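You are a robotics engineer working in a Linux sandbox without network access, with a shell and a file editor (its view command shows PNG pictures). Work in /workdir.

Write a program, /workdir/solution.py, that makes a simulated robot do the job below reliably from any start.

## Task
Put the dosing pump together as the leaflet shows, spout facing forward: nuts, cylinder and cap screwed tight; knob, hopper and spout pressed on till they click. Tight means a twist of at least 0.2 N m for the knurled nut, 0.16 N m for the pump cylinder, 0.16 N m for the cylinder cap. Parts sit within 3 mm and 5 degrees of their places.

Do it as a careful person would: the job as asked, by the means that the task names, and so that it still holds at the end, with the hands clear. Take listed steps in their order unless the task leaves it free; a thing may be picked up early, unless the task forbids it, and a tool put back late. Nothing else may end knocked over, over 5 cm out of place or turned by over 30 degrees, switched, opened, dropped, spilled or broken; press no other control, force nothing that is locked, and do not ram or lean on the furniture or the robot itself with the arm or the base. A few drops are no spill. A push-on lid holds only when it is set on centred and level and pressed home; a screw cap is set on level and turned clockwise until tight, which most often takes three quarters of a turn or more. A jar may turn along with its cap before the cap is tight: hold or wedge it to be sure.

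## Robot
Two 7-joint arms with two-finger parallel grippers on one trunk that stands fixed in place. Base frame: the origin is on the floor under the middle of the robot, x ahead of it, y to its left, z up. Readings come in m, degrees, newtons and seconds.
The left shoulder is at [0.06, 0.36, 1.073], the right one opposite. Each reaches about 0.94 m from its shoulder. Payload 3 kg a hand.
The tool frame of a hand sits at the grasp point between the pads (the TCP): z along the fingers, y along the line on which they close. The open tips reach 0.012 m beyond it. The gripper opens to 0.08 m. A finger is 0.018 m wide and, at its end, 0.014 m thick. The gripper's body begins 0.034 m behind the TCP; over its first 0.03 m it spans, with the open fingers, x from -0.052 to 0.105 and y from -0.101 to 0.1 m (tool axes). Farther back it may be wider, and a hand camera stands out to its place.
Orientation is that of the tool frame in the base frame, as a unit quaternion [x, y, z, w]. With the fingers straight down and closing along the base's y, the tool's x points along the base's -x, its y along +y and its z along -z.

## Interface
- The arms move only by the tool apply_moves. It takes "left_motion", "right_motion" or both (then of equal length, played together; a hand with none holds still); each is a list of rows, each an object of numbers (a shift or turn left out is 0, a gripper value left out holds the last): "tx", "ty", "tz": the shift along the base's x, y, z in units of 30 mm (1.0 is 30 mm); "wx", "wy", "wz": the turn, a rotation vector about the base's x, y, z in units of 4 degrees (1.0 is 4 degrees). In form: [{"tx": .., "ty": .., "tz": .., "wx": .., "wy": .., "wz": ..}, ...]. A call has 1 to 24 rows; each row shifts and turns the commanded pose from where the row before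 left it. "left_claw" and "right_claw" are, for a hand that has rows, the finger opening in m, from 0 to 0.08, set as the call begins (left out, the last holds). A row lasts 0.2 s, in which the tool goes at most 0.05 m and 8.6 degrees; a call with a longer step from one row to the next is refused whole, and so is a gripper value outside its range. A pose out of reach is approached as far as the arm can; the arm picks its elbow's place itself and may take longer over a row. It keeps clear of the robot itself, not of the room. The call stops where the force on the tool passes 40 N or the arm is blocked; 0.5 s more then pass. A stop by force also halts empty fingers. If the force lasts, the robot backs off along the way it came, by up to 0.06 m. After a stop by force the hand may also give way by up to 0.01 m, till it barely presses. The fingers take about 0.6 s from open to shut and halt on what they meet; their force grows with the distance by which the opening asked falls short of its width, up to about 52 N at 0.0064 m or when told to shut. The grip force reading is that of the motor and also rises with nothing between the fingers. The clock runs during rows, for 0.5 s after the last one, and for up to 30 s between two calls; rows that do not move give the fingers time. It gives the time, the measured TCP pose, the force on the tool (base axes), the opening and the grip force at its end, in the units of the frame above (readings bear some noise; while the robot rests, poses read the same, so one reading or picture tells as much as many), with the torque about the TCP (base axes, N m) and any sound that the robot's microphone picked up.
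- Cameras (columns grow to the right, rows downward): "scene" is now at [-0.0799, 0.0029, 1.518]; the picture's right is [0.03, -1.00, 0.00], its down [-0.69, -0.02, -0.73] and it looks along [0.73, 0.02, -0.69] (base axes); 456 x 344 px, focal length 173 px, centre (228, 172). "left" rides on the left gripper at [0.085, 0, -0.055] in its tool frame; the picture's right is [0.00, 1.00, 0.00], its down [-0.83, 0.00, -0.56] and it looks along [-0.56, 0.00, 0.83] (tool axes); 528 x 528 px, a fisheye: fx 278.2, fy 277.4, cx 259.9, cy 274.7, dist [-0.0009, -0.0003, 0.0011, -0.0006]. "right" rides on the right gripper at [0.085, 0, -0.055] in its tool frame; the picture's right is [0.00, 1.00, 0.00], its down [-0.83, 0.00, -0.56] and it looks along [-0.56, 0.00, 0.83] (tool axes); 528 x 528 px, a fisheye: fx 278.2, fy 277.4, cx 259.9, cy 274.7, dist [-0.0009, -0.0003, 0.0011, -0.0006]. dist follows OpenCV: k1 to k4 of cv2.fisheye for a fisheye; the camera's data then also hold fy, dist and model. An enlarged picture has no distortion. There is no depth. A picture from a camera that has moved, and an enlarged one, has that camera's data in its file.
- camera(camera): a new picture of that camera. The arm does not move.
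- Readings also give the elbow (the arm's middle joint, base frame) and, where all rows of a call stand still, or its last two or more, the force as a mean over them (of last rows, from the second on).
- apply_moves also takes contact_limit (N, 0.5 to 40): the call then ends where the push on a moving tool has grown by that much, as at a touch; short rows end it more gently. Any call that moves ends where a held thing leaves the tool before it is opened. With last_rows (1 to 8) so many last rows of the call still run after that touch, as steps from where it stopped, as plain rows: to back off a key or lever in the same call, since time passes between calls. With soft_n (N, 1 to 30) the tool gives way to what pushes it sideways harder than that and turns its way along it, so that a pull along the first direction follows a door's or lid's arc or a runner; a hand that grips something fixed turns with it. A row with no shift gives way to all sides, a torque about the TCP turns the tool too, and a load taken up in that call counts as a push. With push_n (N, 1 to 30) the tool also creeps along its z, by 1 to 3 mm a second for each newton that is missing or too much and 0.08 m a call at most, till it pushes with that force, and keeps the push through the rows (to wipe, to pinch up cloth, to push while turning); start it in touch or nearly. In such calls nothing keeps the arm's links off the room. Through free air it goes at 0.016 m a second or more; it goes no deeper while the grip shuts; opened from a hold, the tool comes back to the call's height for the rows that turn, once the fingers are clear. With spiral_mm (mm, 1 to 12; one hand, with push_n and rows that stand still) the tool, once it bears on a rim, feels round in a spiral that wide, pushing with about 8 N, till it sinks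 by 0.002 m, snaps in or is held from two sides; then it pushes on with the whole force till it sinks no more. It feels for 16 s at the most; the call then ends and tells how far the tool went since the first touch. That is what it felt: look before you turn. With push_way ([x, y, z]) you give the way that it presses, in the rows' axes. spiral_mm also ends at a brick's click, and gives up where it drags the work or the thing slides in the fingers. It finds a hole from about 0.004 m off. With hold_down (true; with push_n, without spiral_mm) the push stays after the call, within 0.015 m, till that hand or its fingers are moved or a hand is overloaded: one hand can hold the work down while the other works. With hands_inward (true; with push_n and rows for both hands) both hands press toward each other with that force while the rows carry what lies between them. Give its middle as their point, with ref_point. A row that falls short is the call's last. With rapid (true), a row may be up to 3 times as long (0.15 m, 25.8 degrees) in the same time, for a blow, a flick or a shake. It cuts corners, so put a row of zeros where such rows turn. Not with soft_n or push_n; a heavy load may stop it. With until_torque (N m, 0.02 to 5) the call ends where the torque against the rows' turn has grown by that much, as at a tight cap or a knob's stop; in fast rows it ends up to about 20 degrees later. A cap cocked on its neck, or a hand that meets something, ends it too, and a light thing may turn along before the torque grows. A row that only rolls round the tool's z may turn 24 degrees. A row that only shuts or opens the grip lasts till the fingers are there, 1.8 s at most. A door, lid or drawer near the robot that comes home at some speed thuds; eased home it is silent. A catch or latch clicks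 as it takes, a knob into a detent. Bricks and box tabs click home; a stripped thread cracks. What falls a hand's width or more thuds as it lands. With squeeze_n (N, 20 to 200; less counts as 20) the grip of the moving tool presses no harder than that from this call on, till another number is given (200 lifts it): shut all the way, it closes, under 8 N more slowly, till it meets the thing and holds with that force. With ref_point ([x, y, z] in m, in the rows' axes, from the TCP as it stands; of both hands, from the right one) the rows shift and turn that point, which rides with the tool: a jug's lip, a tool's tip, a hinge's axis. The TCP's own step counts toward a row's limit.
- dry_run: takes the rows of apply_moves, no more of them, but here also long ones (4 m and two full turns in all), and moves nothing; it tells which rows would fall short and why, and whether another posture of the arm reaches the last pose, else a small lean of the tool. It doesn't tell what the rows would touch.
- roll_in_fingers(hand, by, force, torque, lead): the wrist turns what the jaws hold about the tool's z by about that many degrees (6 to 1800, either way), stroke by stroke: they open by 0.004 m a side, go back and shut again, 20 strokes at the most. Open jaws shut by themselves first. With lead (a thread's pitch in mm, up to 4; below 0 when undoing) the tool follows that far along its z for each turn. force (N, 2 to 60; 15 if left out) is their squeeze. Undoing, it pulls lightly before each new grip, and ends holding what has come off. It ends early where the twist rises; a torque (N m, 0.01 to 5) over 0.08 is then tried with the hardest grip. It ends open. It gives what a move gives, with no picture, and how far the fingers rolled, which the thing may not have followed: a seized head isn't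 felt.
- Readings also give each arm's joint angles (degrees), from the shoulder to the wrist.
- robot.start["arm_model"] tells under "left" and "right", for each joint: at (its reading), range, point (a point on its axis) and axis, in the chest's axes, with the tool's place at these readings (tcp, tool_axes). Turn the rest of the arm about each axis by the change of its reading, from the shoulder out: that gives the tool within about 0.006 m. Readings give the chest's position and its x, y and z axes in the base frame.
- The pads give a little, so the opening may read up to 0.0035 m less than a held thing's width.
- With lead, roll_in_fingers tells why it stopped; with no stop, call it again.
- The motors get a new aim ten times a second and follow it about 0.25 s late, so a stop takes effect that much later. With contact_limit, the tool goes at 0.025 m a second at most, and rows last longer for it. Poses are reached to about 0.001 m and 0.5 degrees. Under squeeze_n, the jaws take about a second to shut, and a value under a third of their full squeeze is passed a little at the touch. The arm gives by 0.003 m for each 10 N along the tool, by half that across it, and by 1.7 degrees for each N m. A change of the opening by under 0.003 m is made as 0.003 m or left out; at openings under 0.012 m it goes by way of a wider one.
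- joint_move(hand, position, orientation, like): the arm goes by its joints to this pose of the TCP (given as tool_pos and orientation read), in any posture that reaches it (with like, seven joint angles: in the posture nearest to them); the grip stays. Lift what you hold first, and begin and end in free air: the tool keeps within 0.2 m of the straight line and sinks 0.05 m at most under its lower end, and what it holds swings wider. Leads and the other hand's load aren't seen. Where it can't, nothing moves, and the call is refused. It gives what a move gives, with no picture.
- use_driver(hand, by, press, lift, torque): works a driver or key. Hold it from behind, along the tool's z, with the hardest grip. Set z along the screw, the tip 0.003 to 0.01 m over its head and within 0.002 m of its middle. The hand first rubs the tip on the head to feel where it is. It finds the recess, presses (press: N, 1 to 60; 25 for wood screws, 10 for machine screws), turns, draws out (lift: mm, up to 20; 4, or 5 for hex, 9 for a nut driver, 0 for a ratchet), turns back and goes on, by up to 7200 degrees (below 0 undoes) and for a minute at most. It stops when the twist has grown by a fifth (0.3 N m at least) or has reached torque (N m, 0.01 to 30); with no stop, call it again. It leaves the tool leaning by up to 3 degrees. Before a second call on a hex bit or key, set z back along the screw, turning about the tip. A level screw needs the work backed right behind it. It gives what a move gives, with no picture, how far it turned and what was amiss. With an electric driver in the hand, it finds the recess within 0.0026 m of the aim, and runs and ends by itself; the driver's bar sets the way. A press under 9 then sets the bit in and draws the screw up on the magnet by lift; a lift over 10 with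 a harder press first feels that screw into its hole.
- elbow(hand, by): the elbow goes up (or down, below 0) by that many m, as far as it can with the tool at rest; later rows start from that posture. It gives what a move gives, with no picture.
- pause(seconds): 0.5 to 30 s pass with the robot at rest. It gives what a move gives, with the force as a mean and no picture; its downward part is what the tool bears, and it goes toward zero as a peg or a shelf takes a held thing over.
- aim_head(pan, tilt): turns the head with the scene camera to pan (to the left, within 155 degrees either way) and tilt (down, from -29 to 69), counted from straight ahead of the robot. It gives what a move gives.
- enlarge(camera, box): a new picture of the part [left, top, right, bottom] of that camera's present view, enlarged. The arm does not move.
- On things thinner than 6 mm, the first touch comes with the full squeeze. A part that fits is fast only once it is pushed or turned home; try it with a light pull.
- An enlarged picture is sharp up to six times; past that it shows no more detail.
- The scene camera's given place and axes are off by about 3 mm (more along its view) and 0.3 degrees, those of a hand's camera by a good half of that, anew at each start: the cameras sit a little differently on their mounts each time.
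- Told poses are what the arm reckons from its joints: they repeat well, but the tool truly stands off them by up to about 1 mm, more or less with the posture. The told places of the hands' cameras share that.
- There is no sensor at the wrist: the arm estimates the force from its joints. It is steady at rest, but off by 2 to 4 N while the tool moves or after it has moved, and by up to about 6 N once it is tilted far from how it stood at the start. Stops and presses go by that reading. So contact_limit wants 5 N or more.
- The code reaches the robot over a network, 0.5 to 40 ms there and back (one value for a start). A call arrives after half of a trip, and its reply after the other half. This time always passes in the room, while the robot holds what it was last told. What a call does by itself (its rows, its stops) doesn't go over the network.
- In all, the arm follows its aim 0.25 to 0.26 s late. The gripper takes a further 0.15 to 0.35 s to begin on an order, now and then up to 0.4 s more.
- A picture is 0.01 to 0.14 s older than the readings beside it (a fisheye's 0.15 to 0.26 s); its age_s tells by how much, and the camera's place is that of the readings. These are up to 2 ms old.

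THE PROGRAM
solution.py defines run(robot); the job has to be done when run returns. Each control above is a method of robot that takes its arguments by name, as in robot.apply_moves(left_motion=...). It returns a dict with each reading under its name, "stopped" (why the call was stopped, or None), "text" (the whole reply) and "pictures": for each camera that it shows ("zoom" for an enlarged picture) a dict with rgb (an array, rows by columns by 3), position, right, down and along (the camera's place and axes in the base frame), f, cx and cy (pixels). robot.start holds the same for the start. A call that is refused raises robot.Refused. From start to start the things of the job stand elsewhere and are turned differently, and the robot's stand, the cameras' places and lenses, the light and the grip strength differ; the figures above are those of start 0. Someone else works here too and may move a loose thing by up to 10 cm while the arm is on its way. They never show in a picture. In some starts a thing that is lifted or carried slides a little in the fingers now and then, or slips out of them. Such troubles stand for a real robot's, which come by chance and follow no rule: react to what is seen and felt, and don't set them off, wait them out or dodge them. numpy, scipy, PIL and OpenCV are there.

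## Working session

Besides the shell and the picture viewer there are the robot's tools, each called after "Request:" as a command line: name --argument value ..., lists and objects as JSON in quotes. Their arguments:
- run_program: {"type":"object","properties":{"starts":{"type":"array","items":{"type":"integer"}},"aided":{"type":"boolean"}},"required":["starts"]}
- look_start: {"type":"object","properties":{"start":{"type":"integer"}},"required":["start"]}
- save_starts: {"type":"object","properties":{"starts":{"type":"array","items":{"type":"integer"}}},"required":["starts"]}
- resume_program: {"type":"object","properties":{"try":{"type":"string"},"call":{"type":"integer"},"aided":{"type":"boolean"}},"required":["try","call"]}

Start 0 reads:
t: 0.0
left_tool_pos: [0.5054, 0.1424, 1.0087]
left_orientation: [0.0, 1.0, 0.0, 0.0]
left_force: [0.0, 0.0, 0.0]
left_wrist_torque: [0.0, 0.0, 0.0]
left_width: 0.08
left_finger_force: 0.0
left_joint angles: [20.8, -4.5, 5.2, 133.7, 0.5, 50.8, 25.6]
left_elbow: [0.1111, 0.333, 1.3938]
right_tool_pos: [0.4984, -0.2554, 1.0134]
right_orientation: [0.0, 1.0, 0.0, 0.001]
right_force: [0.0, 0.0, 0.0]
right_wrist_torque: [0.0, 0.0, 0.0]
right_width: 0.08
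right_finger_force: 0.2
right_joint angles: [6.6, -12.4, 6.7, 141.6, 1.9, 50.7, 12.0]
right_elbow: [0.071, -0.3491, 1.3989]
chest position: [-0.0002, 0.0, 1.0731]
chest axes: [[1.0, -0.0004, 0.0], [0.0004, 1.0, 0.0], [0.0, 0.0, 1.0]]
head pan, tilt: [1.9, 43.3]
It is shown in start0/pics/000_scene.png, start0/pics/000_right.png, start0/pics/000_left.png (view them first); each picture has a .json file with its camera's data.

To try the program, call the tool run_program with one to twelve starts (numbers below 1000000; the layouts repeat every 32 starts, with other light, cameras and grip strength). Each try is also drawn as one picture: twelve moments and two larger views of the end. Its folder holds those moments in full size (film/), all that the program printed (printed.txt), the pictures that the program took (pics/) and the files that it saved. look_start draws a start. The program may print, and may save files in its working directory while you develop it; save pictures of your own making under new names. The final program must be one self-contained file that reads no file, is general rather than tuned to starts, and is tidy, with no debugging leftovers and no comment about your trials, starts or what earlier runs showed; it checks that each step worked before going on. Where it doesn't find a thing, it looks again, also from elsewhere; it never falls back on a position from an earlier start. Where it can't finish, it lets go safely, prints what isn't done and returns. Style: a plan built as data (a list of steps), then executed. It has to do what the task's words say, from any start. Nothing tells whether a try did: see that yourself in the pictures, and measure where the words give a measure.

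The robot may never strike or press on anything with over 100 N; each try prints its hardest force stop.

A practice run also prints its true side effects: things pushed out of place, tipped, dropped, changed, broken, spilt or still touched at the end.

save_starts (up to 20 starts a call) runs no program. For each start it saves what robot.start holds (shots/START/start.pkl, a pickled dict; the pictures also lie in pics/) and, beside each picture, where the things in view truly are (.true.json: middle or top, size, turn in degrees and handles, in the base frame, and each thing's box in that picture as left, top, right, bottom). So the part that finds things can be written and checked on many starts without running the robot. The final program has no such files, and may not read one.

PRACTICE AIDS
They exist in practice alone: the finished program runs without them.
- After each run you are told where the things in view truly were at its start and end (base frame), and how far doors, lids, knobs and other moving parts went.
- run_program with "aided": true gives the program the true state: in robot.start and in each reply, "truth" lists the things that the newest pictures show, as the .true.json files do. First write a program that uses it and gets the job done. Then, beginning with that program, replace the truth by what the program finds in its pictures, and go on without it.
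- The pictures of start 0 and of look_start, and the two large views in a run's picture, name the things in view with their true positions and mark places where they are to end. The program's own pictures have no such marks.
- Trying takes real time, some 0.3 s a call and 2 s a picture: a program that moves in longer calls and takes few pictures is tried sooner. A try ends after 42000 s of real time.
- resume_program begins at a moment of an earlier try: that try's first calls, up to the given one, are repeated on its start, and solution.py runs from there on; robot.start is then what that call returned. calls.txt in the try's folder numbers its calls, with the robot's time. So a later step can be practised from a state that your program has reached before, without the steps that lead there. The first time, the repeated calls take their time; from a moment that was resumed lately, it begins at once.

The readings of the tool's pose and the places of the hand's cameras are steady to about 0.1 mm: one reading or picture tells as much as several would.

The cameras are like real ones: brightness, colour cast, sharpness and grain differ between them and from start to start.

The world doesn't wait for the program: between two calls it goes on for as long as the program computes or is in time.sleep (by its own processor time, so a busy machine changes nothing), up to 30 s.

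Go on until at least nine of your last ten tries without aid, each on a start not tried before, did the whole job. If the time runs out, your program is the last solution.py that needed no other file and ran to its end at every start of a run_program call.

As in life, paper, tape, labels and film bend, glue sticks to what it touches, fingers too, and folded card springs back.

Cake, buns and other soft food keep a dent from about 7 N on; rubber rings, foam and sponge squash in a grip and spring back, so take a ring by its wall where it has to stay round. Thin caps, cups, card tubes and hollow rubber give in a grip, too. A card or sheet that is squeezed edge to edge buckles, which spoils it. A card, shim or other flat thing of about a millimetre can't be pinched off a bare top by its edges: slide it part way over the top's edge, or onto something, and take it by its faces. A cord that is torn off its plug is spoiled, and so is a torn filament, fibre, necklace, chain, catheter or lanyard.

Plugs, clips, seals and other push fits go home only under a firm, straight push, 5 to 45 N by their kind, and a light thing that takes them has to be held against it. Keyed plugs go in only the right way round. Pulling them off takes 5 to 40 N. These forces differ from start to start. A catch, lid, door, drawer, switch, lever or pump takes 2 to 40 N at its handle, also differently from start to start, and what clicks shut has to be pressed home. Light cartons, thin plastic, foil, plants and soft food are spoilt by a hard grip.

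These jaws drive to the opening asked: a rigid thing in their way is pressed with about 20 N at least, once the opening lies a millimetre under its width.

```bash
cd /workdir; ls -laR . | head -50; nproc; free -g; python3 -c "import cv2, numpy, scipy; print(cv2.__version__, numpy.__version__, scipy.__version__)"; cat start0/pics/*.json
```

```text
.:
total 16
drwxr-xr-x  4 agent agent 4096 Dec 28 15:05 .
drwxr-xr-x 22 root  root  4096 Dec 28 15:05 ..
drwxr-xr-x  2 agent agent 4096 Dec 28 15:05 pics
drwxr-xr-x  3 agent agent 4096 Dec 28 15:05 start0

./pics:
total 8
drwxr-xr-x 2 agent agent 4096 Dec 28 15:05 .
drwxr-xr-x 4 agent agent 4096 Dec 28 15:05 ..

./start0:
total 12
drwxr-xr-x 3 agent agent 4096 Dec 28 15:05 .
drwxr-xr-x 4 agent agent 4096 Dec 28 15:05 ..
drwxr-xr-x 2 agent agent 4096 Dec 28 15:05 pics

./start0/pics:
total 1100
drwxr-xr-x 2 agent agent   4096 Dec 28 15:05 .
drwxr-xr-x 3 agent agent   4096 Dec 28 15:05 ..
-rw-r--r-- 1 agent agent    273 Jan  1  1970 000_left.json
-rw-r--r-- 1 agent agent 441440 Jan  1  1970 000_left.png
-rw-r--r-- 1 agent agent    273 Jan  1  1970 000_right.json
-rw-r--r-- 1 agent agent 394507 Jan  1  1970 000_right.png
-rw-r--r-- 1 agent agent    197 Jan  1  1970 000_scene.json
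-rw-r--r-- 1 agent agent 265018 Jan  1  1970 000_scene.png
2
               total        used        free      shared  buff/cache   available
Mem:               3           0           3           0           0           3
Swap:              0           0           0
4.12.0 2.3.5 1.16.1
{"position": [0.4203, 0.1429, 1.0634], "right": [0.0001, 1.0, -0.0019], "down": [0.8261, 0.001, 0.5635], "along": [0.5635, -0.0017, -0.8261], "f": 278.2, "cx": 259.9, "cy": 274.7, "fy": 277.4, "dist": [-0.0009, -0.0003, 0.0011, -0.0006], "model": "fisheye", "age_s": 0.239}{"position": [0.4135, -0.2544, 1.0679], "right": [-0.0003, 1.0, -0.001], "down": [0.8258, 0.0007, 0.564], "along": [0.564, -0.0006, -0.8258], "f": 278.2, "cx": 259.9, "cy": 274.7, "fy": 277.4, "dist": [-0.0009, -0.0003, 0.0011, -0.0006], "model": "fisheye", "age_s": 0.181}{"position": [-0.0799, 0.0029, 1.518], "right": [0.0329, -0.9995, 0.0], "down": [-0.686, -0.0226, -0.7272], "along": [0.7268, 0.0239, -0.6864], "f": 172.6, "cx": 228.0, "cy": 172.0, "age_s": 0.017}
```

View /workdir/start0/pics/000_scene.png

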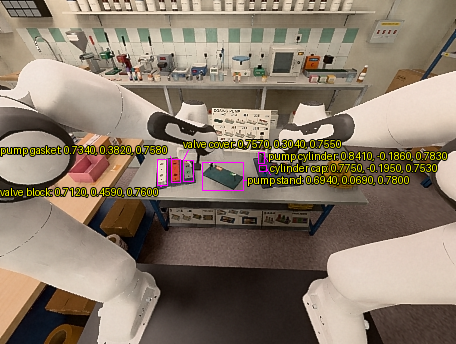

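View /workdir/start0/pics/000_right.png

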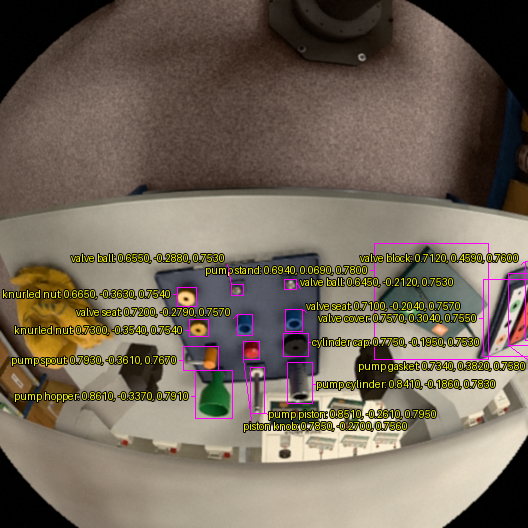

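View /workdir/start0/pics/000_left.png

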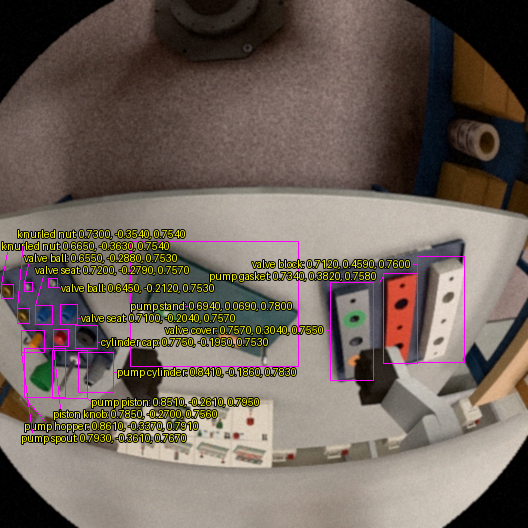

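Request:
save_starts --starts '[0,1,2,3,4,5,6,7,8,9,10,11,12,13,14,15,16,17,18,19]'

```text
shots/0: start.pkl, pics/000_scene.true.json, pics/000_right.true.json, pics/000_left.true.json
shots/1: start.pkl, pics/000_scene.true.json, pics/000_right.true.json, pics/000_left.true.json
shots/2: start.pkl, pics/000_scene.true.json, pics/000_right.true.json, pics/000_left.true.json
shots/3: start.pkl, pics/000_scene.true.json, pics/000_right.true.json, pics/000_left.true.json
shots/4: start.pkl, pics/000_scene.true.json, pics/000_right.true.json, pics/000_left.true.json
shots/5: start.pkl, pics/000_scene.true.json, pics/000_right.true.json, pics/000_left.true.json
shots/6: start.pkl, pics/000_scene.true.json, pics/000_right.true.json, pics/000_left.true.json
shots/7: start.pkl, pics/000_scene.true.json, pics/000_right.true.json, pics/000_left.true.json
shots/8: start.pkl, pics/000_scene.true.json, pics/000_right.true.json, pics/000_left.true.json
shots/9: start.pkl, pics/000_scene.true.json, pics/000_right.true.json, pics/000_left.true.json
shots/10: start.pkl, pics/000_scene.true.json, pics/000_right.true.json, pics/000_left.true.json
shots/11: start.pkl, pics/000_scene.true.json, pics/000_right.true.json, pics/000_left.true.json
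shots/12: start.pkl, pics/000_scene.true.json, pics/000_right.true.json, pics/000_left.true.json
shots/13: start.pkl, pics/000_scene.true.json, pics/000_right.true.json, pics/000_left.true.json
shots/14: start.pkl, pics/000_scene.true.json, pics/000_right.true.json, pics/000_left.true.json
shots/15: start.pkl, pics/000_scene.true.json, pics/000_right.true.json, pics/000_left.true.json
shots/16: start.pkl, pics/000_scene.true.json, pics/000_right.true.json, pics/000_left.true.json
shots/17: start.pkl, pics/000_scene.true.json, pics/000_right.true.json, pics/000_left.true.json
shots/18: start.pkl, pics/000_scene.true.json, pics/000_right.true.json, pics/000_left.true.json
shots/19: start.pkl, pics/000_scene.true.json, pics/000_right.true.json, pics/000_left.true.json
```

```bash
cd /workdir; ls -R shots | head -30; cat shots/0/pics/*.true.json | head -300
```

```text
shots:
0
1
10
11
12
13
14
15
16
17
18
19
2
3
4
5
6
7
8
9

shots/0:
pics
start.pkl

shots/0/pics:
000_left.json
000_left.png
000_left.true.json
{"time_s": 0.0, "things": [{"name": "pump stand", "centre": [0.694, 0.069, 0.78], "size": [0.24, 0.12, 0.079], "yaw": 60.0, "tilt": 0, "foot_top_z": [0.74, 0.819], "box": [130, 241, 298, 366]}, {"name": "valve block", "centre": [0.712, 0.459, 0.76], "size": [0.216, 0.048, 0.03], "yaw": 16.0, "tilt": 0, "foot_top_z": [0.745, 0.775], "box": [417, 256, 464, 362]}, {"name": "pump gasket", "centre": [0.734, 0.382, 0.758], "size": [0.216, 0.048, 0.003], "yaw": 16.0, "tilt": 0, "foot_top_z": [0.757, 0.76], "box": [383, 273, 417, 363]}, {"name": "valve cover", "centre": [0.757, 0.304, 0.755], "size": [0.216, 0.048, 0.02], "yaw": 16.0, "tilt": 0, "foot_top_z": [0.745, 0.765], "box": [330, 282, 373, 380]}, {"name": "valve seat", "centre": [0.71, -0.204, 0.757], "size": [0.024,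 0.024, 0.024], "yaw": -82.0, "tilt": 0, "foot_top_z": [0.745, 0.769], "box": [60, 304, 77, 324]}, {"name": "valve ball", "centre": [0.645, -0.212, 0.753], "size": [0.016, 0.016, 0.016], "yaw": -82.0, "tilt": 0, "foot_top_z": [0.745, 0.761], "box": [48, 278, 57, 287]}, {"name": "valve seat", "centre": [0.72, -0.279, 0.757], "size": [0.024, 0.024, 0.024], "yaw": -82.0, "tilt": 0, "foot_top_z": [0.745, 0.769], "box": [35, 305, 52, 324]}, {"name": "valve ball", "centre": [0.655, -0.288, 0.753], "size": [0.016, 0.016, 0.016], "yaw": -82.0, "tilt": 0, "foot_top_z": [0.745, 0.761], "box": [24, 282, 32, 291]}, {"name": "pump piston", "centre": [0.851, -0.261, 0.795], "size": [0.025, 0.025, 0.1], "yaw": -82.0, "tilt": 0, "foot_top_z": [0.745, 0.845], "box": [52, 350, 87, 398]}, {"name": "knurled nut", "centre": [0.665, -0.363, 0.754], "size": [0.028, 0.026, 0.018], "yaw": -82.0, "tilt": 0, "foot_top_z": [0.745, 0.763], "box": [1, 284, 13, 298]}, {"name": "knurled nut", "centre": [0.73, -0.354, 0.754], "size": [0.028, 0.026, 0.018], "yaw": -82.0, "tilt": 0, "foot_top_z": [0.745, 0.763], "box": [17, 308, 29, 323]}, {"name": "pump cylinder", "centre": [0.841, -0.186, 0.783], "size": [0.034, 0.034, 0.076], "yaw": -82.0, "tilt": 0, "foot_top_z": [0.745, 0.821], "box": [78, 352, 113, 392]}, {"name": "cylinder cap", "centre": [0.775, -0.195, 0.753], "size": [0.042, 0.04, 0.016], "yaw": -82.0, "tilt": 0, "foot_top_z": [0.745, 0.761], "box": [75, 325, 97, 348]}, {"name": "piston knob", "centre": [0.785, -0.27, 0.756], "size": [0.026, 0.026, 0.022], "yaw": -82.0, "tilt": 0, "foot_top_z": [0.745, 0.767], "box": [53, 329, 68, 346]}, {"name": "pump hopper", "centre": [0.861, -0.337, 0.791], "size": [0.056, 0.056, 0.092], "yaw": -82.0, "tilt": 0, "foot_top_z": [0.745, 0.837], "box": [24, 348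, 65, 397]}, {"name": "pump spout", "centre": [0.793, -0.361, 0.767], "size": [0.02, 0.061, 0.044], "yaw": 8.0, "tilt": 1, "foot_top_z": [0.744, 0.789], "box": [21, 330, 44, 352]}]}{"time_s": 0.0, "things": [{"name": "pump stand", "centre": [0.694, 0.069, 0.78], "size": [0.24, 0.12, 0.079], "yaw": 60.0, "tilt": 0, "foot_top_z": [0.74, 0.819], "box": [374, 243, 488, 359]}, {"name": "valve block", "centre": [0.712, 0.459, 0.76], "size": [0.216, 0.048, 0.03], "yaw": 16.0, "tilt": 0, "foot_top_z": [0.745, 0.775], "box": [525, 261, 569, 340]}, {"name": "pump gasket", "centre": [0.734, 0.382, 0.758], "size": [0.216, 0.048, 0.003], "yaw": 16.0, "tilt": 0, "foot_top_z": [0.757, 0.76], "box": [508, 273, 548, 345]}, {"name": "valve cover", "centre": [0.757, 0.304, 0.755], "size": [0.216, 0.048, 0.02], "yaw": 16.0, "tilt": 0, "foot_top_z": [0.745, 0.765], "box": [483, 279, 528, 356]}, {"name": "valve seat", "centre": [0.71, -0.204, 0.757], "size": [0.024, 0.024, 0.024], "yaw": -82.0, "tilt": 0, "foot_top_z": [0.745, 0.769], "box": [285, 309, 302, 331]}, {"name": "valve ball", "centre": [0.645, -0.212, 0.753], "size": [0.016, 0.016, 0.016], "yaw": -82.0, "tilt": 0, "foot_top_z": [0.745, 0.761], "box": [284, 279, 296, 289]}, {"name": "valve seat", "centre": [0.72, -0.279, 0.757], "size": [0.024, 0.024, 0.024], "yaw": -82.0, "tilt": 0, "foot_top_z": [0.745, 0.769], "box": [237, 314, 252, 335]}, {"name": "valve ball", "centre": [0.655, -0.288, 0.753], "size": [0.016, 0.016, 0.016], "yaw": -82.0, "tilt": 0, "foot_top_z": [0.745, 0.761], "box": [231, 284, 243, 295]}, {"name": "pump piston", "centre": [0.851, -0.261, 0.795], "size": [0.025, 0.025, 0.1], "yaw": -82.0, "tilt": 0, "foot_top_z": [0.745, 0.845], "box": [250, 367, 264, 413]}, {"name": "knurled nut", "centre": [0.665, -0.363, 0.754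], "size": [0.028, 0.026, 0.018], "yaw": -82.0, "tilt": 0, "foot_top_z": [0.745, 0.763], "box": [177, 287, 196, 306]}, {"name": "knurled nut", "centre": [0.73, -0.354, 0.754], "size": [0.028, 0.026, 0.018], "yaw": -82.0, "tilt": 0, "foot_top_z": [0.745, 0.763], "box": [189, 319, 208, 336]}, {"name": "pump cylinder", "centre": [0.841, -0.186, 0.783], "size": [0.034, 0.034, 0.076], "yaw": -82.0, "tilt": 0, "foot_top_z": [0.745, 0.821], "box": [287, 362, 312, 403]}, {"name": "cylinder cap", "centre": [0.775, -0.195, 0.753], "size": [0.042, 0.04, 0.016], "yaw": -82.0, "tilt": 0, "foot_top_z": [0.745, 0.761], "box": [283, 333, 308, 356]}, {"name": "piston knob", "centre": [0.785, -0.27, 0.756], "size": [0.026, 0.026, 0.022], "yaw": -82.0, "tilt": 0, "foot_top_z": [0.745, 0.767], "box": [243, 341, 259, 359]}, {"name": "pump hopper", "centre": [0.861, -0.337, 0.791], "size": [0.056, 0.056, 0.092], "yaw": -82.0, "tilt": 0, "foot_top_z": [0.745, 0.837], "box": [195, 370, 232, 418]}, {"name": "pump spout", "centre": [0.793, -0.361, 0.767], "size": [0.02, 0.061, 0.044], "yaw": 8.0, "tilt": 1, "foot_top_z": [0.744, 0.789], "box": [183, 346, 218, 370]}]}{"time_s": 0.0, "things": [{"name": "pump stand", "centre": [0.694, 0.069, 0.78], "size": [0.24, 0.12, 0.079], "yaw": 60.0, "tilt": 0, "foot_top_z": [0.74, 0.819], "box": [202, 162, 243, 190]}, {"name": "valve block", "centre": [0.712, 0.459, 0.76], "size": [0.216, 0.048, 0.03], "yaw": 16.0, "tilt": 0, "foot_top_z": [0.745, 0.775], "box": [157, 159, 167, 185]}, {"name": "pump gasket", "centre": [0.734, 0.382, 0.758], "size": [0.216, 0.048, 0.003], "yaw": 16.0, "tilt": 0, "foot_top_z": [0.757, 0.76], "box": [171, 159, 180, 182]}, {"name": "valve cover", "centre": [0.757, 0.304, 0.755], "size": [0.216, 0.048, 0.02], "yaw": 16.0, "tilt":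 0, "foot_top_z": [0.745, 0.765], "box": [183, 160, 193, 181]}, {"name": "valve seat", "centre": [0.71, -0.204, 0.757], "size": [0.024, 0.024, 0.024], "yaw": -82.0, "tilt": 0, "foot_top_z": [0.745, 0.769]}, {"name": "valve ball", "centre": [0.645, -0.212, 0.753], "size": [0.016, 0.016, 0.016], "yaw": -82.0, "tilt": 0, "foot_top_z": [0.745, 0.761]}, {"name": "valve seat", "centre": [0.72, -0.279, 0.757], "size": [0.024, 0.024, 0.024], "yaw": -82.0, "tilt": 0, "foot_top_z": [0.745, 0.769]}, {"name": "valve ball", "centre": [0.655, -0.288, 0.753], "size": [0.016, 0.016, 0.016], "yaw": -82.0, "tilt": 0, "foot_top_z": [0.745, 0.761]}, {"name": "pump piston", "centre": [0.851, -0.261, 0.795], "size": [0.025, 0.025, 0.1], "yaw": -82.0, "tilt": 0, "foot_top_z": [0.745, 0.845]}, {"name": "knurled nut", "centre": [0.665, -0.363, 0.754], "size": [0.028, 0.026, 0.018], "yaw": -82.0, "tilt": 0, "foot_top_z": [0.745, 0.763]}, {"name": "knurled nut", "centre": [0.73, -0.354, 0.754], "size": [0.028, 0.026, 0.018], "yaw": -82.0, "tilt": 0, "foot_top_z": [0.745, 0.763]}, {"name": "pump cylinder", "centre": [0.841, -0.186, 0.783], "size": [0.034, 0.034, 0.076], "yaw": -82.0, "tilt": 0, "foot_top_z": [0.745, 0.821], "box": [258, 152, 264, 163]}, {"name": "cylinder cap", "centre": [0.775, -0.195, 0.753], "size": [0.042, 0.04, 0.016], "yaw": -82.0, "tilt": 0, "foot_top_z": [0.745, 0.761], "box": [259, 165, 266, 171]}, {"name": "piston knob", "centre": [0.785, -0.27, 0.756], "size": [0.026, 0.026, 0.022], "yaw": -82.0, "tilt": 0, "foot_top_z": [0.745, 0.767]}, {"name": "pump hopper", "centre": [0.861, -0.337, 0.791], "size": [0.056, 0.056, 0.092], "yaw": -82.0, "tilt": 0, "foot_top_z": [0.745, 0.837]}, {"name": "pump spout", "centre": [0.793, -0.361, 0.767], "size": [0.02, 0.061, 0.044], "yaw":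 8.0, "tilt": 1, "foot_top_z": [0.744, 0.789]}]}
```

Request:
save_starts --starts '[20,21,22,23,24,25,26,27,28,29,30,31]'

```text
shots/20: start.pkl, pics/000_scene.true.json, pics/000_right.true.json, pics/000_left.true.json
shots/21: start.pkl, pics/000_scene.true.json, pics/000_right.true.json, pics/000_left.true.json
shots/22: start.pkl, pics/000_scene.true.json, pics/000_right.true.json, pics/000_left.true.json
shots/23: start.pkl, pics/000_scene.true.json, pics/000_right.true.json, pics/000_left.true.json
shots/24: start.pkl, pics/000_scene.true.json, pics/000_right.true.json, pics/000_left.true.json
shots/25: start.pkl, pics/000_scene.true.json, pics/000_right.true.json, pics/000_left.true.json
shots/26: start.pkl, pics/000_scene.true.json, pics/000_right.true.json, pics/000_left.true.json
shots/27: start.pkl, pics/000_scene.true.json, pics/000_right.true.json, pics/000_left.true.json
shots/28: start.pkl, pics/000_scene.true.json, pics/000_right.true.json, pics/000_left.true.json
shots/29: start.pkl, pics/000_scene.true.json, pics/000_right.true.json, pics/000_left.true.json
shots/30: start.pkl, pics/000_scene.true.json, pics/000_right.true.json, pics/000_left.true.json
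shots/31: start.pkl, pics/000_scene.true.json, pics/000_right.true.json, pics/000_left.true.json
```

```bash
cd /workdir; cat > /tmp/a.py <<'E'
import pickle, json, numpy as np
s=pickle.load(open('shots/0/start.pkl','rb'))
for k,v in s.items():
    if k=='pictures':
        for c,p in v.items(): print(c,{a:(b if a!='rgb' else b.shape) for a,b in p.items()})
    else: print(k,repr(v))
E
python3 /tmp/a.py
```

```text
stopped None
text 't: 0.0\nleft_tool_pos: [0.5054, 0.1424, 1.0087]\nleft_orientation: [0.0, 1.0, 0.0, 0.0]\nleft_force: [0.0, 0.0, 0.0]\nleft_wrist_torque: [0.0, 0.0, 0.0]\nleft_width: 0.08\nleft_finger_force: 0.0\nleft_joint angles: [20.8, -4.5, 5.2, 133.7, 0.5, 50.8, 25.6]\nleft_elbow: [0.1111, 0.333, 1.3938]\nright_tool_pos: [0.4984, -0.2554, 1.0134]\nright_orientation: [0.0, 1.0, 0.0, 0.001]\nright_force: [0.0, 0.0, 0.0]\nright_wrist_torque: [0.0, 0.0, 0.0]\nright_width: 0.08\nright_finger_force: 0.2\nright_joint angles: [6.6, -12.4, 6.7, 141.6, 1.9, 50.7, 12.0]\nright_elbow: [0.071, -0.3491, 1.3989]\nchest position: [-0.0002, 0.0, 1.0731]\nchest axes: [[1.0, -0.0004, 0.0], [0.0004, 1.0, 0.0], [0.0, 0.0, 1.0]]\nhead pan, tilt: [1.9, 43.3]'
t 0.0
left_tool_pos [0.5054, 0.1424, 1.0087]
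left_orientation [0.0, 1.0, 0.0, 0.0]
left_force [0.0, 0.0, 0.0]
left_wrist_torque [0.0, 0.0, 0.0]
left_width 0.08
left_finger_force 0.0
left_joint angles [20.8, -4.5, 5.2, 133.7, 0.5, 50.8, 25.6]
left_elbow [0.1111, 0.333, 1.3938]
right_tool_pos [0.4984, -0.2554, 1.0134]
right_orientation [0.0, 1.0, 0.0, 0.001]
right_force [0.0, 0.0, 0.0]
right_wrist_torque [0.0, 0.0, 0.0]
right_width 0.08
right_finger_force 0.2
right_joint angles [6.6, -12.4, 6.7, 141.6, 1.9, 50.7, 12.0]
right_elbow [0.071, -0.3491, 1.3989]
chest position [-0.0002, 0.0, 1.0731]
chest axes [[1.0, -0.0004, 0.0], [0.0004, 1.0, 0.0], [0.0, 0.0, 1.0]]
head pan, tilt [1.9, 43.3]
scene {'position': array([-0.0799,  0.0029,  1.518 ]), 'right': array([ 0.0329, -0.9995,  0.    ]), 'down': array([-0.686 , -0.0226, -0.7272]), 'along': array([ 0.7268,  0.0239, -0.6864]), 'f': 172.6, 'cx': 228.0, 'cy': 172.0, 'age_s': 0.017, 'rgb': (344, 456, 3)}
right {'position': array([ 0.4135, -0.2544,  1.0679]), 'right': array([-3.e-04,  1.e+00, -1.e-03]), 'down': array([8.258e-01, 7.000e-04, 5.640e-01]), 'along': array([ 5.640e-01, -6.000e-04, -8.258e-01]), 'f': 278.2, 'cx': 259.9, 'cy': 274.7, 'fy': 277.4, 'dist': array([-0.0009, -0.0003,  0.0011, -0.0006]), 'model': 'fisheye', 'age_s': 0.181, 'rgb': (528, 528, 3)}
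left {'position': array([0.4203, 0.1429, 1.0634]), 'right': array([ 1.0e-04,  1.0e+00, -1.9e-03]), 'down': array([0.8261, 0.001 , 0.5635]), 'along': array([ 0.5635, -0.0017, -0.8261]), 'f': 278.2, 'cx': 259.9, 'cy': 274.7, 'fy': 277.4, 'dist': array([-0.0009, -0.0003,  0.0011, -0.0006]), 'model': 'fisheye', 'age_s': 0.239, 'rgb': (528, 528, 3)}
arm_model {'left': {'at': [20.76, -4.5, 5.23, 133.69, 0.53, 50.76, 25.62], 'range': [[-164.0, 164.0], [-99.0, 99.0], [-164.0, 164.0], [6.0, 174.0], [-164.0, 164.0], [-33.0, 179.0], [-209.0, 119.0]], 'point': [[0.06, 0.36, 0.0], [0.06, 0.36, 0.0], [0.0368, 0.3688, 0.315], [0.1107, 0.3327, 0.3215], [0.4257, 0.1807, 0.1427], [0.4257, 0.1807, 0.1427], [0.5051, 0.1426, 0.0357]], 'axis': [[0.0, 0.0, -1.0], [0.3544, 0.9351, 0.0], [0.0734, -0.0278, -0.9969], [0.438, 0.899, 0.0072], [-0.6986, 0.3353, 0.6321], [0.4327, 0.9016, -0.0001], [-0.0006, 0.0004, 1.0]], 'slides': [False, False, False, False, False, False, False], 'tcp': [0.5051, 0.1426, -0.0643], 'tool_axes': [[-1.0, 0.0002, -0.0006], [0.0002, 1.0, -0.0004], [0.0006, -0.0004, -1.0]]}, 'right': {'at': [6.59, -12.42, 6.74, 141.59, 1.9, 50.69, 11.97], 'range': [[-164.0, 164.0], [-99.0, 99.0], [-164.0, 164.0], [6.0, 174.0], [-164.0, 164.0], [-33.0, 179.0], [-209.0, 119.0]], 'point': [[0.06, -0.36, 0.0], [0.06, -0.36, 0.0], [-0.0075, -0.3678, 0.3086], [0.0708, -0.349, 0.3262], [0.4122, -0.2737, 0.1472], [0.4122, -0.2737, 0.1472], [0.4984, -0.2554, 0.0403]], 'axis': [[0.0, 0.0, 1.0], [-0.1148, 0.9934, 0.0], [-0.2137, -0.0247, 0.9766], [-0.2279, 0.9734, -0.0253], [0.7577, 0.161, -0.6325], [-0.2075, 0.9782, 0.0004], [0.0012, 0.0007, -1.0]], 'slides': [False, False, False, False, False, False, False], 'tcp': [0.4986, -0.2553, -0.0597], 'tool_axes': [[-1.0, -0.0001, -0.0012], [-0.0001, 1.0, 0.0007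], [0.0012, 0.0007, -1.0]]}}
```

```bash
cd /workdir; cat > /tmp/a.py <<'E'
import pickle, json, numpy as np
for i in range(32):
    s=pickle.load(open(f'shots/{i}/start.pkl','rb'))
    T={}
    for c in ['scene','left','right']:
        for t in json.load(open(f'shots/{i}/pics/000_{c}.true.json'))['things']:
            T[(t['name'],tuple(t['centre']))]=t
    def g(n): return [t for k,t in T.items() if k[0]==n]
    def f(n):
        return ' '.join('%.3f %.3f %.3f y%4d'%(*t['centre'][:2],t['foot_top_z'][0],t['yaw']) for t in g(n))
    print(i,len(T),'stand',f('pump stand'),'| blk',f('valve block'),'| gsk',f('pump gasket'),'| cov',f('valve cover'),'| cap',f('cylinder cap'), s['chest position'], s['left_tool_pos'])
sizes={}
for i in range(32):
    for c in ['scene','left','right']:
        for t in json.load(open(f'shots/{i}/pics/000_{c}.true.json'))['things']:
            sizes.setdefault(t['name'],set()).add(tuple(t['size']))
print(sizes)
E
python3 /tmp/a.py
cat > solution.py <<'E'
import numpy as np, cv2
def run(robot):
    rows=[{"ty":1.5,"tx":-0.5}]*8
    rr=[{"ty":-1.2,"tx":-0.5}]*8
    r=robot.apply_moves(left_motion=rows,right_motion=rr)
    print(r['text']); print(r.keys()); print(r['pictures'].keys())
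    r=robot.camera(camera='scene')
    print(r['text'])
    r=robot.enlarge(camera='scene',box=[205,95,285,155])
    print(r['text']); print({k:(v if k!='rgb' else v.shape) for k,v in r['pictures']['zoom'].items()})
    r=robot.enlarge(camera='scene',box=[185,145,265,205])
    r=robot.enlarge(camera='scene',box=[140,145,220,205])
    r=robot.enlarge(camera='scene',box=[245,135,325,195])
    print(r.get('truth'))
    print([a for a in dir(robot) if not a.startswith('_')])
E
```

```text
0 16 stand 0.694 0.069 0.740 y  60 | blk 0.712 0.459 0.745 y  16 | gsk 0.734 0.382 0.757 y  16 | cov 0.757 0.304 0.745 y  16 | cap 0.775 -0.195 0.745 y -82 [-0.0002, 0.0, 1.0731] [0.5054, 0.1424, 1.0087]
1 16 stand 0.776 0.034 0.740 y  71 | blk 0.810 0.416 0.745 y -13 | gsk 0.792 0.337 0.757 y -13 | cov 0.774 0.258 0.745 y -13 | cap 0.838 -0.206 0.745 y -92 [-0.0001, -0.0001, 1.073] [0.4787, 0.0759, 1.0267]
2 16 stand 0.730 0.050 0.740 y-163 | blk 0.697 0.456 0.745 y  24 | gsk 0.730 0.382 0.757 y  24 | cov 0.763 0.308 0.745 y  24 | cap 0.786 -0.208 0.745 y -90 [-0.0001, 0.0001, 1.073] [0.623, 0.1613, 1.0953]
3 16 stand 0.728 0.111 0.740 y  15 | blk 0.765 0.484 0.745 y  -8 | gsk 0.754 0.404 0.757 y  -8 | cov 0.744 0.324 0.745 y  -8 | cap 0.780 -0.121 0.745 y -86 [0.0, -0.0, 1.0731] [0.5995, 0.1945, 1.0477]
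4 16 stand 0.819 0.115 0.740 y 100 | blk 0.740 0.522 0.745 y   1 | gsk 0.741 0.441 0.757 y   1 | cov 0.743 0.360 0.745 y   1 | cap 0.794 -0.126 0.745 y -90 [0.0001, 0.0, 1.0732] [0.632, 0.2488, 1.0708]
5 16 stand 0.810 0.020 0.740 y  95 | blk 0.729 0.372 0.745 y   2 | gsk 0.732 0.291 0.757 y   2 | cov 0.734 0.210 0.745 y   2 | cap 0.782 -0.195 0.745 y -99 [-0.0, -0.0001, 1.0729] [0.5223, 0.1503, 1.0363]
6 16 stand 0.781 0.160 0.740 y 173 | blk 0.716 0.477 0.745 y  -4 | gsk 0.710 0.396 0.757 y  -4 | cov 0.704 0.316 0.745 y  -4 | cap 0.742 -0.120 0.745 y -88 [0.0001, 0.0, 1.073] [0.6118, 0.2434, 1.0308]
7 16 stand 0.723 0.093 0.740 y -15 | blk 0.677 0.555 0.745 y   0 | gsk 0.676 0.474 0.757 y   0 | cov 0.676 0.393 0.745 y   0 | cap 0.752 -0.102 0.745 y -87 [-0.0001, -0.0, 1.0731] [0.4941, 0.1665, 1.0778]
8 16 stand 0.795 0.140 0.740 y  74 | blk 0.804 0.541 0.745 y -25 | gsk 0.771 0.468 0.757 y -25 | cov 0.737 0.394 0.745 y -25 | cap 0.798 -0.060 0.745 y -87 [-0.0001, -0.0, 1.0729] [0.5011, 0.2386, 1.0692]
9 16 stand 0.768 0.025 0.740 y  -6 | blk 0.684 0.417 0.745 y  26 | gsk 0.720 0.345 0.757 y  26 | cov 0.756 0.272 0.745 y  26 | cap 0.764 -0.201 0.745 y -84 [0.0, 0.0001, 1.073] [0.4792, 0.0732, 1.0104]
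10 16 stand 0.801 0.004 0.740 y  78 | blk 0.768 0.390 0.745 y  -2 | gsk 0.765 0.309 0.757 y  -2 | cov 0.761 0.228 0.745 y  -2 | cap 0.787 -0.221 0.745 y -98 [-0.0, -0.0001, 1.0729] [0.4066, 0.0566, 1.051]
11 16 stand 0.697 0.142 0.740 y -12 | blk 0.749 0.493 0.745 y   3 | gsk 0.753 0.412 0.757 y   3 | cov 0.757 0.331 0.745 y   3 | cap 0.787 -0.154 0.745 y-104 [-0.0, 0.0, 1.073] [0.661, 0.1658, 1.044]
12 16 stand 0.749 0.144 0.740 y  62 | blk 0.724 0.527 0.745 y   4 | gsk 0.730 0.446 0.757 y   4 | cov 0.736 0.365 0.745 y   4 | cap 0.754 -0.084 0.745 y -88 [-0.0002, 0.0003, 1.0729] [0.5341, 0.2418, 1.0083]
13 16 stand 0.717 0.010 0.740 y -22 | blk 0.790 0.399 0.745 y  -6 | gsk 0.781 0.319 0.757 y  -6 | cov 0.773 0.238 0.745 y  -6 | cap 0.840 -0.243 0.745 y-108 [0.0, -0.0, 1.073] [0.4071, 0.0483, 1.082]
14 16 stand 0.765 0.162 0.740 y-173 | blk 0.748 0.511 0.745 y -16 | gsk 0.725 0.433 0.757 y -16 | cov 0.702 0.355 0.745 y -16 | cap 0.760 -0.127 0.745 y -80 [0.0001, 0.0001, 1.0729] [0.5898, 0.2646, 1.0087]
15 16 stand 0.724 0.072 0.740 y 154 | blk 0.762 0.438 0.745 y  -3 | gsk 0.757 0.357 0.757 y  -3 | cov 0.753 0.276 0.745 y  -3 | cap 0.777 -0.217 0.745 y -94 [-0.0001, -0.0002, 1.0729] [0.5417, 0.1329, 1.0738]
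16 16 stand 0.795 0.030 0.740 y  24 | blk 0.784 0.427 0.745 y   4 | gsk 0.790 0.347 0.757 y   4 | cov 0.796 0.266 0.745 y   4 | cap 0.801 -0.170 0.745 y -76 [0.0, -0.0001, 1.0729] [0.5225, 0.1736, 0.9969]
17 16 stand 0.681 0.011 0.740 y -27 | blk 0.753 0.433 0.745 y -21 | gsk 0.725 0.357 0.757 y -21 | cov 0.696 0.281 0.745 y -21 | cap 0.743 -0.205 0.745 y -91 [-0.0002, -0.0, 1.0732] [0.4814, 0.0614, 1.006]
18 16 stand 0.746 0.103 0.740 y  14 | blk 0.731 0.508 0.745 y   1 | gsk 0.733 0.427 0.757 y   1 | cov 0.735 0.346 0.745 y   1 | cap 0.757 -0.141 0.745 y -78 [0.0001, -0.0, 1.0732] [0.662, 0.1755, 1.0512]
19 16 stand 0.732 0.087 0.740 y 140 | blk 0.685 0.484 0.745 y  -2 | gsk 0.682 0.403 0.757 y  -2 | cov 0.679 0.322 0.745 y  -2 | cap 0.794 -0.152 0.745 y-101 [0.0001, -0.0, 1.0729] [0.5404, 0.225, 1.1015]
20 16 stand 0.771 0.122 0.740 y  27 | blk 0.764 0.469 0.745 y  -4 | gsk 0.759 0.389 0.757 y  -4 | cov 0.753 0.308 0.745 y  -4 | cap 0.801 -0.169 0.745 y -98 [0.0001, -0.0001, 1.073] [0.5122, 0.1291, 1.0392]
21 16 stand 0.736 0.161 0.740 y 142 | blk 0.735 0.554 0.745 y  10 | gsk 0.749 0.474 0.757 y  10 | cov 0.763 0.394 0.745 y  10 | cap 0.801 -0.103 0.745 y-109 [0.0001, 0.0001, 1.0728] [0.5182, 0.2504, 1.0107]
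22 16 stand 0.768 -0.028 0.740 y 158 | blk 0.736 0.388 0.745 y   9 | gsk 0.748 0.308 0.757 y   9 | cov 0.760 0.228 0.745 y   9 | cap 0.763 -0.206 0.745 y -88 [-0.0001, 0.0001, 1.0732] [0.6419, 0.1811, 1.0903]
23 16 stand 0.768 0.151 0.740 y-100 | blk 0.824 0.523 0.745 y  -5 | gsk 0.817 0.442 0.757 y  -5 | cov 0.809 0.361 0.745 y  -5 | cap 0.810 -0.095 0.745 y -90 [0.0001, 0.0001, 1.073] [0.6245, 0.1969, 1.0157]
24 16 stand 0.722 0.102 0.740 y -42 | blk 0.698 0.514 0.745 y  27 | gsk 0.735 0.442 0.757 y  27 | cov 0.772 0.370 0.745 y  27 | cap 0.786 -0.163 0.745 y-103 [0.0001, 0.0, 1.0731] [0.6616, 0.219, 1.0051]
25 16 stand 0.760 0.123 0.740 y-148 | blk 0.805 0.508 0.745 y   0 | gsk 0.805 0.427 0.757 y   0 | cov 0.805 0.346 0.745 y   0 | cap 0.821 -0.101 0.745 y -94 [0.0, -0.0001, 1.0731] [0.5163, 0.1826, 1.0159]
26 16 stand 0.764 0.063 0.740 y 119 | blk 0.754 0.454 0.745 y   2 | gsk 0.757 0.373 0.757 y   2 | cov 0.760 0.292 0.745 y   2 | cap 0.846 -0.180 0.745 y-102 [0.0, 0.0, 1.0729] [0.5257, 0.1562, 1.0226]
27 16 stand 0.728 0.080 0.740 y-145 | blk 0.710 0.447 0.745 y  12 | gsk 0.728 0.368 0.757 y  12 | cov 0.745 0.289 0.745 y  12 | cap 0.803 -0.215 0.745 y-106 [0.0001, -0.0002, 1.0728] [0.5195, 0.1164, 1.062]
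28 16 stand 0.826 0.131 0.740 y -51 | blk 0.823 0.567 0.745 y -14 | gsk 0.803 0.488 0.757 y -14 | cov 0.783 0.410 0.745 y -14 | cap 0.792 -0.096 0.745 y -91 [-0.0001, 0.0, 1.0729] [0.5634, 0.2912, 1.1058]
29 16 stand 0.710 -0.008 0.740 y -43 | blk 0.726 0.390 0.745 y   3 | gsk 0.730 0.309 0.757 y   3 | cov 0.734 0.228 0.745 y   3 | cap 0.788 -0.236 0.745 y-102 [-0.0001, 0.0, 1.0729] [0.4808, 0.067, 1.0353]
30 16 stand 0.805 0.150 0.740 y  18 | blk 0.816 0.472 0.745 y   3 | gsk 0.820 0.391 0.757 y   3 | cov 0.825 0.310 0.745 y   3 | cap 0.812 -0.083 0.745 y -87 [0.0, 0.0002, 1.0731] [0.5105, 0.2268, 1.0167]
31 16 stand 0.739 0.093 0.740 y-151 | blk 0.822 0.494 0.745 y  -9 | gsk 0.809 0.414 0.757 y  -9 | cov 0.796 0.334 0.745 y  -9 | cap 0.832 -0.125 0.745 y-100 [-0.0001, 0.0, 1.0731] [0.626, 0.2868, 1.0647]
{'pump stand': {(0.24, 0.12, 0.079)}, 'valve block': {(0.216, 0.048, 0.03)}, 'pump gasket': {(0.216, 0.048, 0.003)}, 'valve cover': {(0.216, 0.048, 0.02)}, 'valve seat': {(0.024, 0.024, 0.024)}, 'valve ball': {(0.016, 0.016, 0.016)}, 'pump piston': {(0.025, 0.025, 0.1)}, 'knurled nut': {(0.028, 0.026, 0.018)}, 'pump cylinder': {(0.034, 0.034, 0.076)}, 'cylinder cap': {(0.042, 0.04, 0.016)}, 'piston knob': {(0.026, 0.026, 0.022)}, 'pump hopper': {(0.056, 0.056, 0.092)}, 'pump spout': {(0.02, 0.061, 0.044)}}
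```

Request:
run_program --starts '[0]' --aided true

```text
start 0: the program ran to its end; ended at 3 s after 6 calls; force stops 0; side effects: none; picture: runs/003_start0/film.png
truly, at the start (base frame, m): pump stand middle [0.694, 0.069, 0.78], turned 60.0 degrees; valve block middle [0.712, 0.459, 0.76], turned 16.0 degrees; pump gasket middle [0.734, 0.382, 0.758], turned 16.0 degrees; valve cover middle [0.757, 0.304, 0.755], turned 16.0 degrees; valve seat middle [0.71, -0.204, 0.757], turned -82.0 degrees; valve ball middle [0.645, -0.212, 0.753], turned -82.0 degrees; valve seat middle [0.72, -0.279, 0.757], turned -82.0 degrees; valve ball middle [0.655, -0.288, 0.753], turned -82.0 degrees; pump piston middle [0.851, -0.261, 0.795], turned -82.0 degrees; knurled nut middle [0.665, -0.363, 0.754], turned -82.0 degrees; knurled nut middle [0.73, -0.354, 0.754], turned -82.0 degrees; pump cylinder middle [0.841, -0.186, 0.783], turned -82.0 degrees; cylinder cap middle [0.775, -0.195, 0.753], turned -82.0 degrees; piston knob middle [0.785, -0.27, 0.756], turned -82.0 degrees; pump hopper middle [0.861, -0.337, 0.791], turned -82.0 degrees; pump spout middle [0.793, -0.361, 0.767], turned 8.0 degrees
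truly, at the end (base frame, m): pump stand middle [0.694, 0.069, 0.78], turned 60.0 degrees; valve block middle [0.712, 0.459, 0.76], turned 16.0 degrees; pump gasket middle [0.734, 0.382, 0.758], turned 16.0 degrees; valve cover middle [0.757, 0.304, 0.755], turned 16.0 degrees; valve seat middle [0.71, -0.204, 0.757], turned -82.0 degrees; valve ball middle [0.645, -0.212, 0.753], turned -82.0 degrees; valve seat middle [0.72, -0.279, 0.757], turned -82.0 degrees; valve ball middle [0.655, -0.288, 0.753], turned -82.0 degrees; pump piston middle [0.851, -0.261, 0.795], turned -82.0 degrees; knurled nut middle [0.665, -0.363, 0.754], turned -82.0 degrees; knurled nut middle [0.73, -0.354, 0.754], turned -82.0 degrees; pump cylinder middle [0.841, -0.186, 0.783], turned -82.0 degrees; cylinder cap middle [0.775, -0.195, 0.753], turned -82.0 degrees; piston knob middle [0.785, -0.27, 0.756], turned -82.0 degrees; pump hopper middle [0.861, -0.337, 0.791], turned -82.0 degrees; pump spout middle [0.793, -0.361, 0.767], turned 8.0 degrees
, -0.9994,  0.    ]), 'down': array([-0.686 , -0.0229, -0.7272]), 'along': array([ 0.7268,  0.0242, -0.6864]), 'f': 984.0, 'cx': 131.1, 'cy': 439.9, 'age_s': 0.039, 'rgb': (344, 456, 3)}
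[{'name': 'pump stand', 'centre': [0.694, 0.069, 0.78], 'size': [0.24, 0.12, 0.079], 'yaw': 60.0, 'tilt': 0, 'foot_top_z': [0.74, 0.819]}, {'name': 'valve block', 'centre': [0.712, 0.459, 0.76], 'size': [0.216, 0.048, 0.03], 'yaw': 16.0, 'tilt': 0, 'foot_top_z': [0.745, 0.775]}, {'name': 'pump gasket', 'centre': [0.734, 0.382, 0.758], 'size': [0.216, 0.048, 0.003], 'yaw': 16.0, 'tilt': 0, 'foot_top_z': [0.757, 0.76]}, {'name': 'valve cover', 'centre': [0.757, 0.304, 0.755], 'size': [0.216, 0.048, 0.02], 'yaw': 16.0, 'tilt': 0, 'foot_top_z': [0.745, 0.765]}, {'name': 'valve seat', 'centre': [0.71, -0.204, 0.757], 'size': [0.024, 0.024, 0.024], 'yaw': -82.0, 'tilt': 0, 'foot_top_z': [0.745, 0.769]}, {'name': 'valve ball', 'centre': [0.645, -0.212, 0.753], 'size': [0.016, 0.016, 0.016], 'yaw': -82.0, 'tilt': 0, 'foot_top_z': [0.745, 0.761]}, {'name': 'valve seat', 'centre': [0.72, -0.279, 0.757], 'size': [0.024, 0.024, 0.024], 'yaw': -82.0, 'tilt': 0, 'foot_top_z': [0.745, 0.769]}, {'name': 'valve ball', 'centre': [0.655, -0.288, 0.753], 'size': [0.016, 0.016, 0.016], 'yaw': -82.0, 'tilt': 0, 'foot_top_z': [0.745, 0.761]}, {'name': 'pump piston', 'centre': [0.851, -0.261, 0.795], 'size': [0.025, 0.025, 0.1], 'yaw': -82.0, 'tilt': 0, 'foot_top_z': [0.745, 0.845]}, {'name': 'knurled nut', 'centre': [0.665, -0.363, 0.754], 'size': [0.028, 0.026, 0.018], 'yaw': -82.0, 'tilt': 0, 'foot_top_z': [0.745, 0.763]}, {'name': 'knurled nut', 'centre': [0.73, -0.354, 0.754], 'size': [0.028, 0.026, 0.018], 'yaw': -82.0, 'tilt': 0, 'foot_top_z': [0.745, 0.763]}, {'name': 'pump cylinder', 'centre': [0.841, -0.186, 0.783], 'size': [0.034, 0.034, 0.076], 'yaw': -82.0, 'tilt': 0, 'foot_top_z': [0.745, 0.821]}, {'name': 'cylinder cap', 'centre': [0.775, -0.195, 0.753], 'size': [0.042, 0.04, 0.016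], 'yaw': -82.0, 'tilt': 0, 'foot_top_z': [0.745, 0.761]}, {'name': 'piston knob', 'centre': [0.785, -0.27, 0.756], 'size': [0.026, 0.026, 0.022], 'yaw': -82.0, 'tilt': 0, 'foot_top_z': [0.745, 0.767]}, {'name': 'pump hopper', 'centre': [0.861, -0.337, 0.791], 'size': [0.056, 0.056, 0.092], 'yaw': -82.0, 'tilt': 0, 'foot_top_z': [0.745, 0.837]}, {'name': 'pump spout', 'centre': [0.793, -0.361, 0.767], 'size': [0.02, 0.061, 0.044], 'yaw': 8.0, 'tilt': 1, 'foot_top_z': [0.744, 0.789]}]
['Refused', 'start']
```

```bash
cd /workdir; ls -R runs/003_start0; cut -c1-600 runs/003_start0/printed.txt; cat runs/003_start0/calls.txt | cut -c1-300
```

```text
runs/003_start0:
calls.txt
film
film.png
pics
printed.txt
solution.py

runs/003_start0/film:
00_0s.png
01_0s.png
02_0s.png
03_3s.png
04_3s.png
05_3s.png
06_3s.png
07_3s.png
08_3s.png
09_3s.png
10_3s.png
11_3s.png

runs/003_start0/pics:
000_left.json
000_left.png
000_right.json
000_right.png
000_scene.json
000_scene.png
002_scene.json
002_scene.png
003_zoom.json
003_zoom.png
004_zoom.json
004_zoom.png
005_zoom.json
005_zoom.png
006_zoom.json
006_zoom.png
t: 2.9
left_tool_pos: [0.3858, 0.5026, 1.009]
left_orientation: [0.0, 1.0, 0.0, 0.0]
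left_force: [1.5, -1.7, -0.5]
left_wrist_torque: [0.38, 0.37, 0.04]
left_width: 0.08
left_finger_force: 0.0
left_joint angles: [-3.0, -31.7, -21.2, 157.6, -13.7, 53.1, -13.0]
left_elbow: [-0.0419, 0.384, 1.3819]
right_tool_pos: [0.3783, -0.5435, 1.013]
right_orientation: [0.0, 1.0, 0.0, 0.001]
right_force: [1.5, 2.5, -1.4]
right_wrist_torque: [-0.22, -0.08, -0.08]
right_width: 0.08
right_finger_force: 0.1
right_joint angles: [-12.3, -29.1, -17.9, 155.5, -10.8, 52.8, -21.5]
right_elbow: [-0.0279, -0.3671, 1.387]
left joints allow a turn about the tool's z of: [230.0, -190.0]
right joints allow a turn about the tool's z of: [200.0, -230.0]
chest position: [-0.0003, 0.0, 1.0731]
chest axes: [[1.0, 0.0, 0.0001], [0.0, 1.0, 0.0], [-0.0001, 0.0, 1.0]]
head pan, tilt: [1.9, 43.3]
dict_keys(['stopped', 'text', 't', 'left_tool_pos', 'left_orientation', 'left_force', 'left_wrist_torque', 'left_width', 'left_finger_force', 'left_joint angles', 'left_elbow', 'right_tool_pos', 'right_orientation', 'right_force', 'right_wrist_torque', 'right_width', 'right_finger_force', 'right_joint angles', 'right_elbow', "left joints allow a turn about the tool's z of", "right joints allow a turn about the tool's z of", 'chest position', 'chest axes', 'head pan, tilt', 'truth', 'pictures'])
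dict_keys([])
taken
5.70 times; it has an f, cx and cy of its own
{'position': array([-0.0799,  0.0028,  1.518 ]), 'right': array([ 0.0333, -0.9994,  0.    ]), 'down': array([-0.686 , -0.0229, -0.7272]), 'along': array([ 0.7268,  0.0242, -0.6864]), 'f': 984.0, 'cx': 131.1, 'cy': 439.9, 'age_s': 0.039, 'rgb': (344, 456, 3)}
[{'name': 'pump stand', 'centre': [0.694, 0.069, 0.78], 'size': [0.24, 0.12, 0.079], 'yaw': 60.0, 'tilt': 0, 'foot_top_z': [0.74, 0.819]}, {'name': 'valve block', 'centre': [0.712, 0.459, 0.76], 'size': [0.216, 0.048, 0.03], 'yaw': 16.0, 'tilt': 0, 'foot_top_z': [0.745, 0.775]}, {'name': 'pump gasket', 'centre': [0.734, 0.382, 0.758], 'size': [0.216, 0.048, 0.003], 'yaw': 16.0, 'tilt': 0, 'foot_top_z': [0.757, 0.76]}, {'name': 'valve cover', 'centre': [0.757, 0.304, 0.755], 'size': [0.216, 0.048, 0.02], 'yaw': 16.0, 'tilt': 0, 'foot_top_z': [0.745, 0.765]}, {'name': 'valve seat', 'centre': [0.
['Refused', 'start']
1 2.9 s apply_moves
2 3.0 s camera
3 3.0 s enlarge
4 3.0 s enlarge
5 3.0 s enlarge
6 3.1 s enlarge
```

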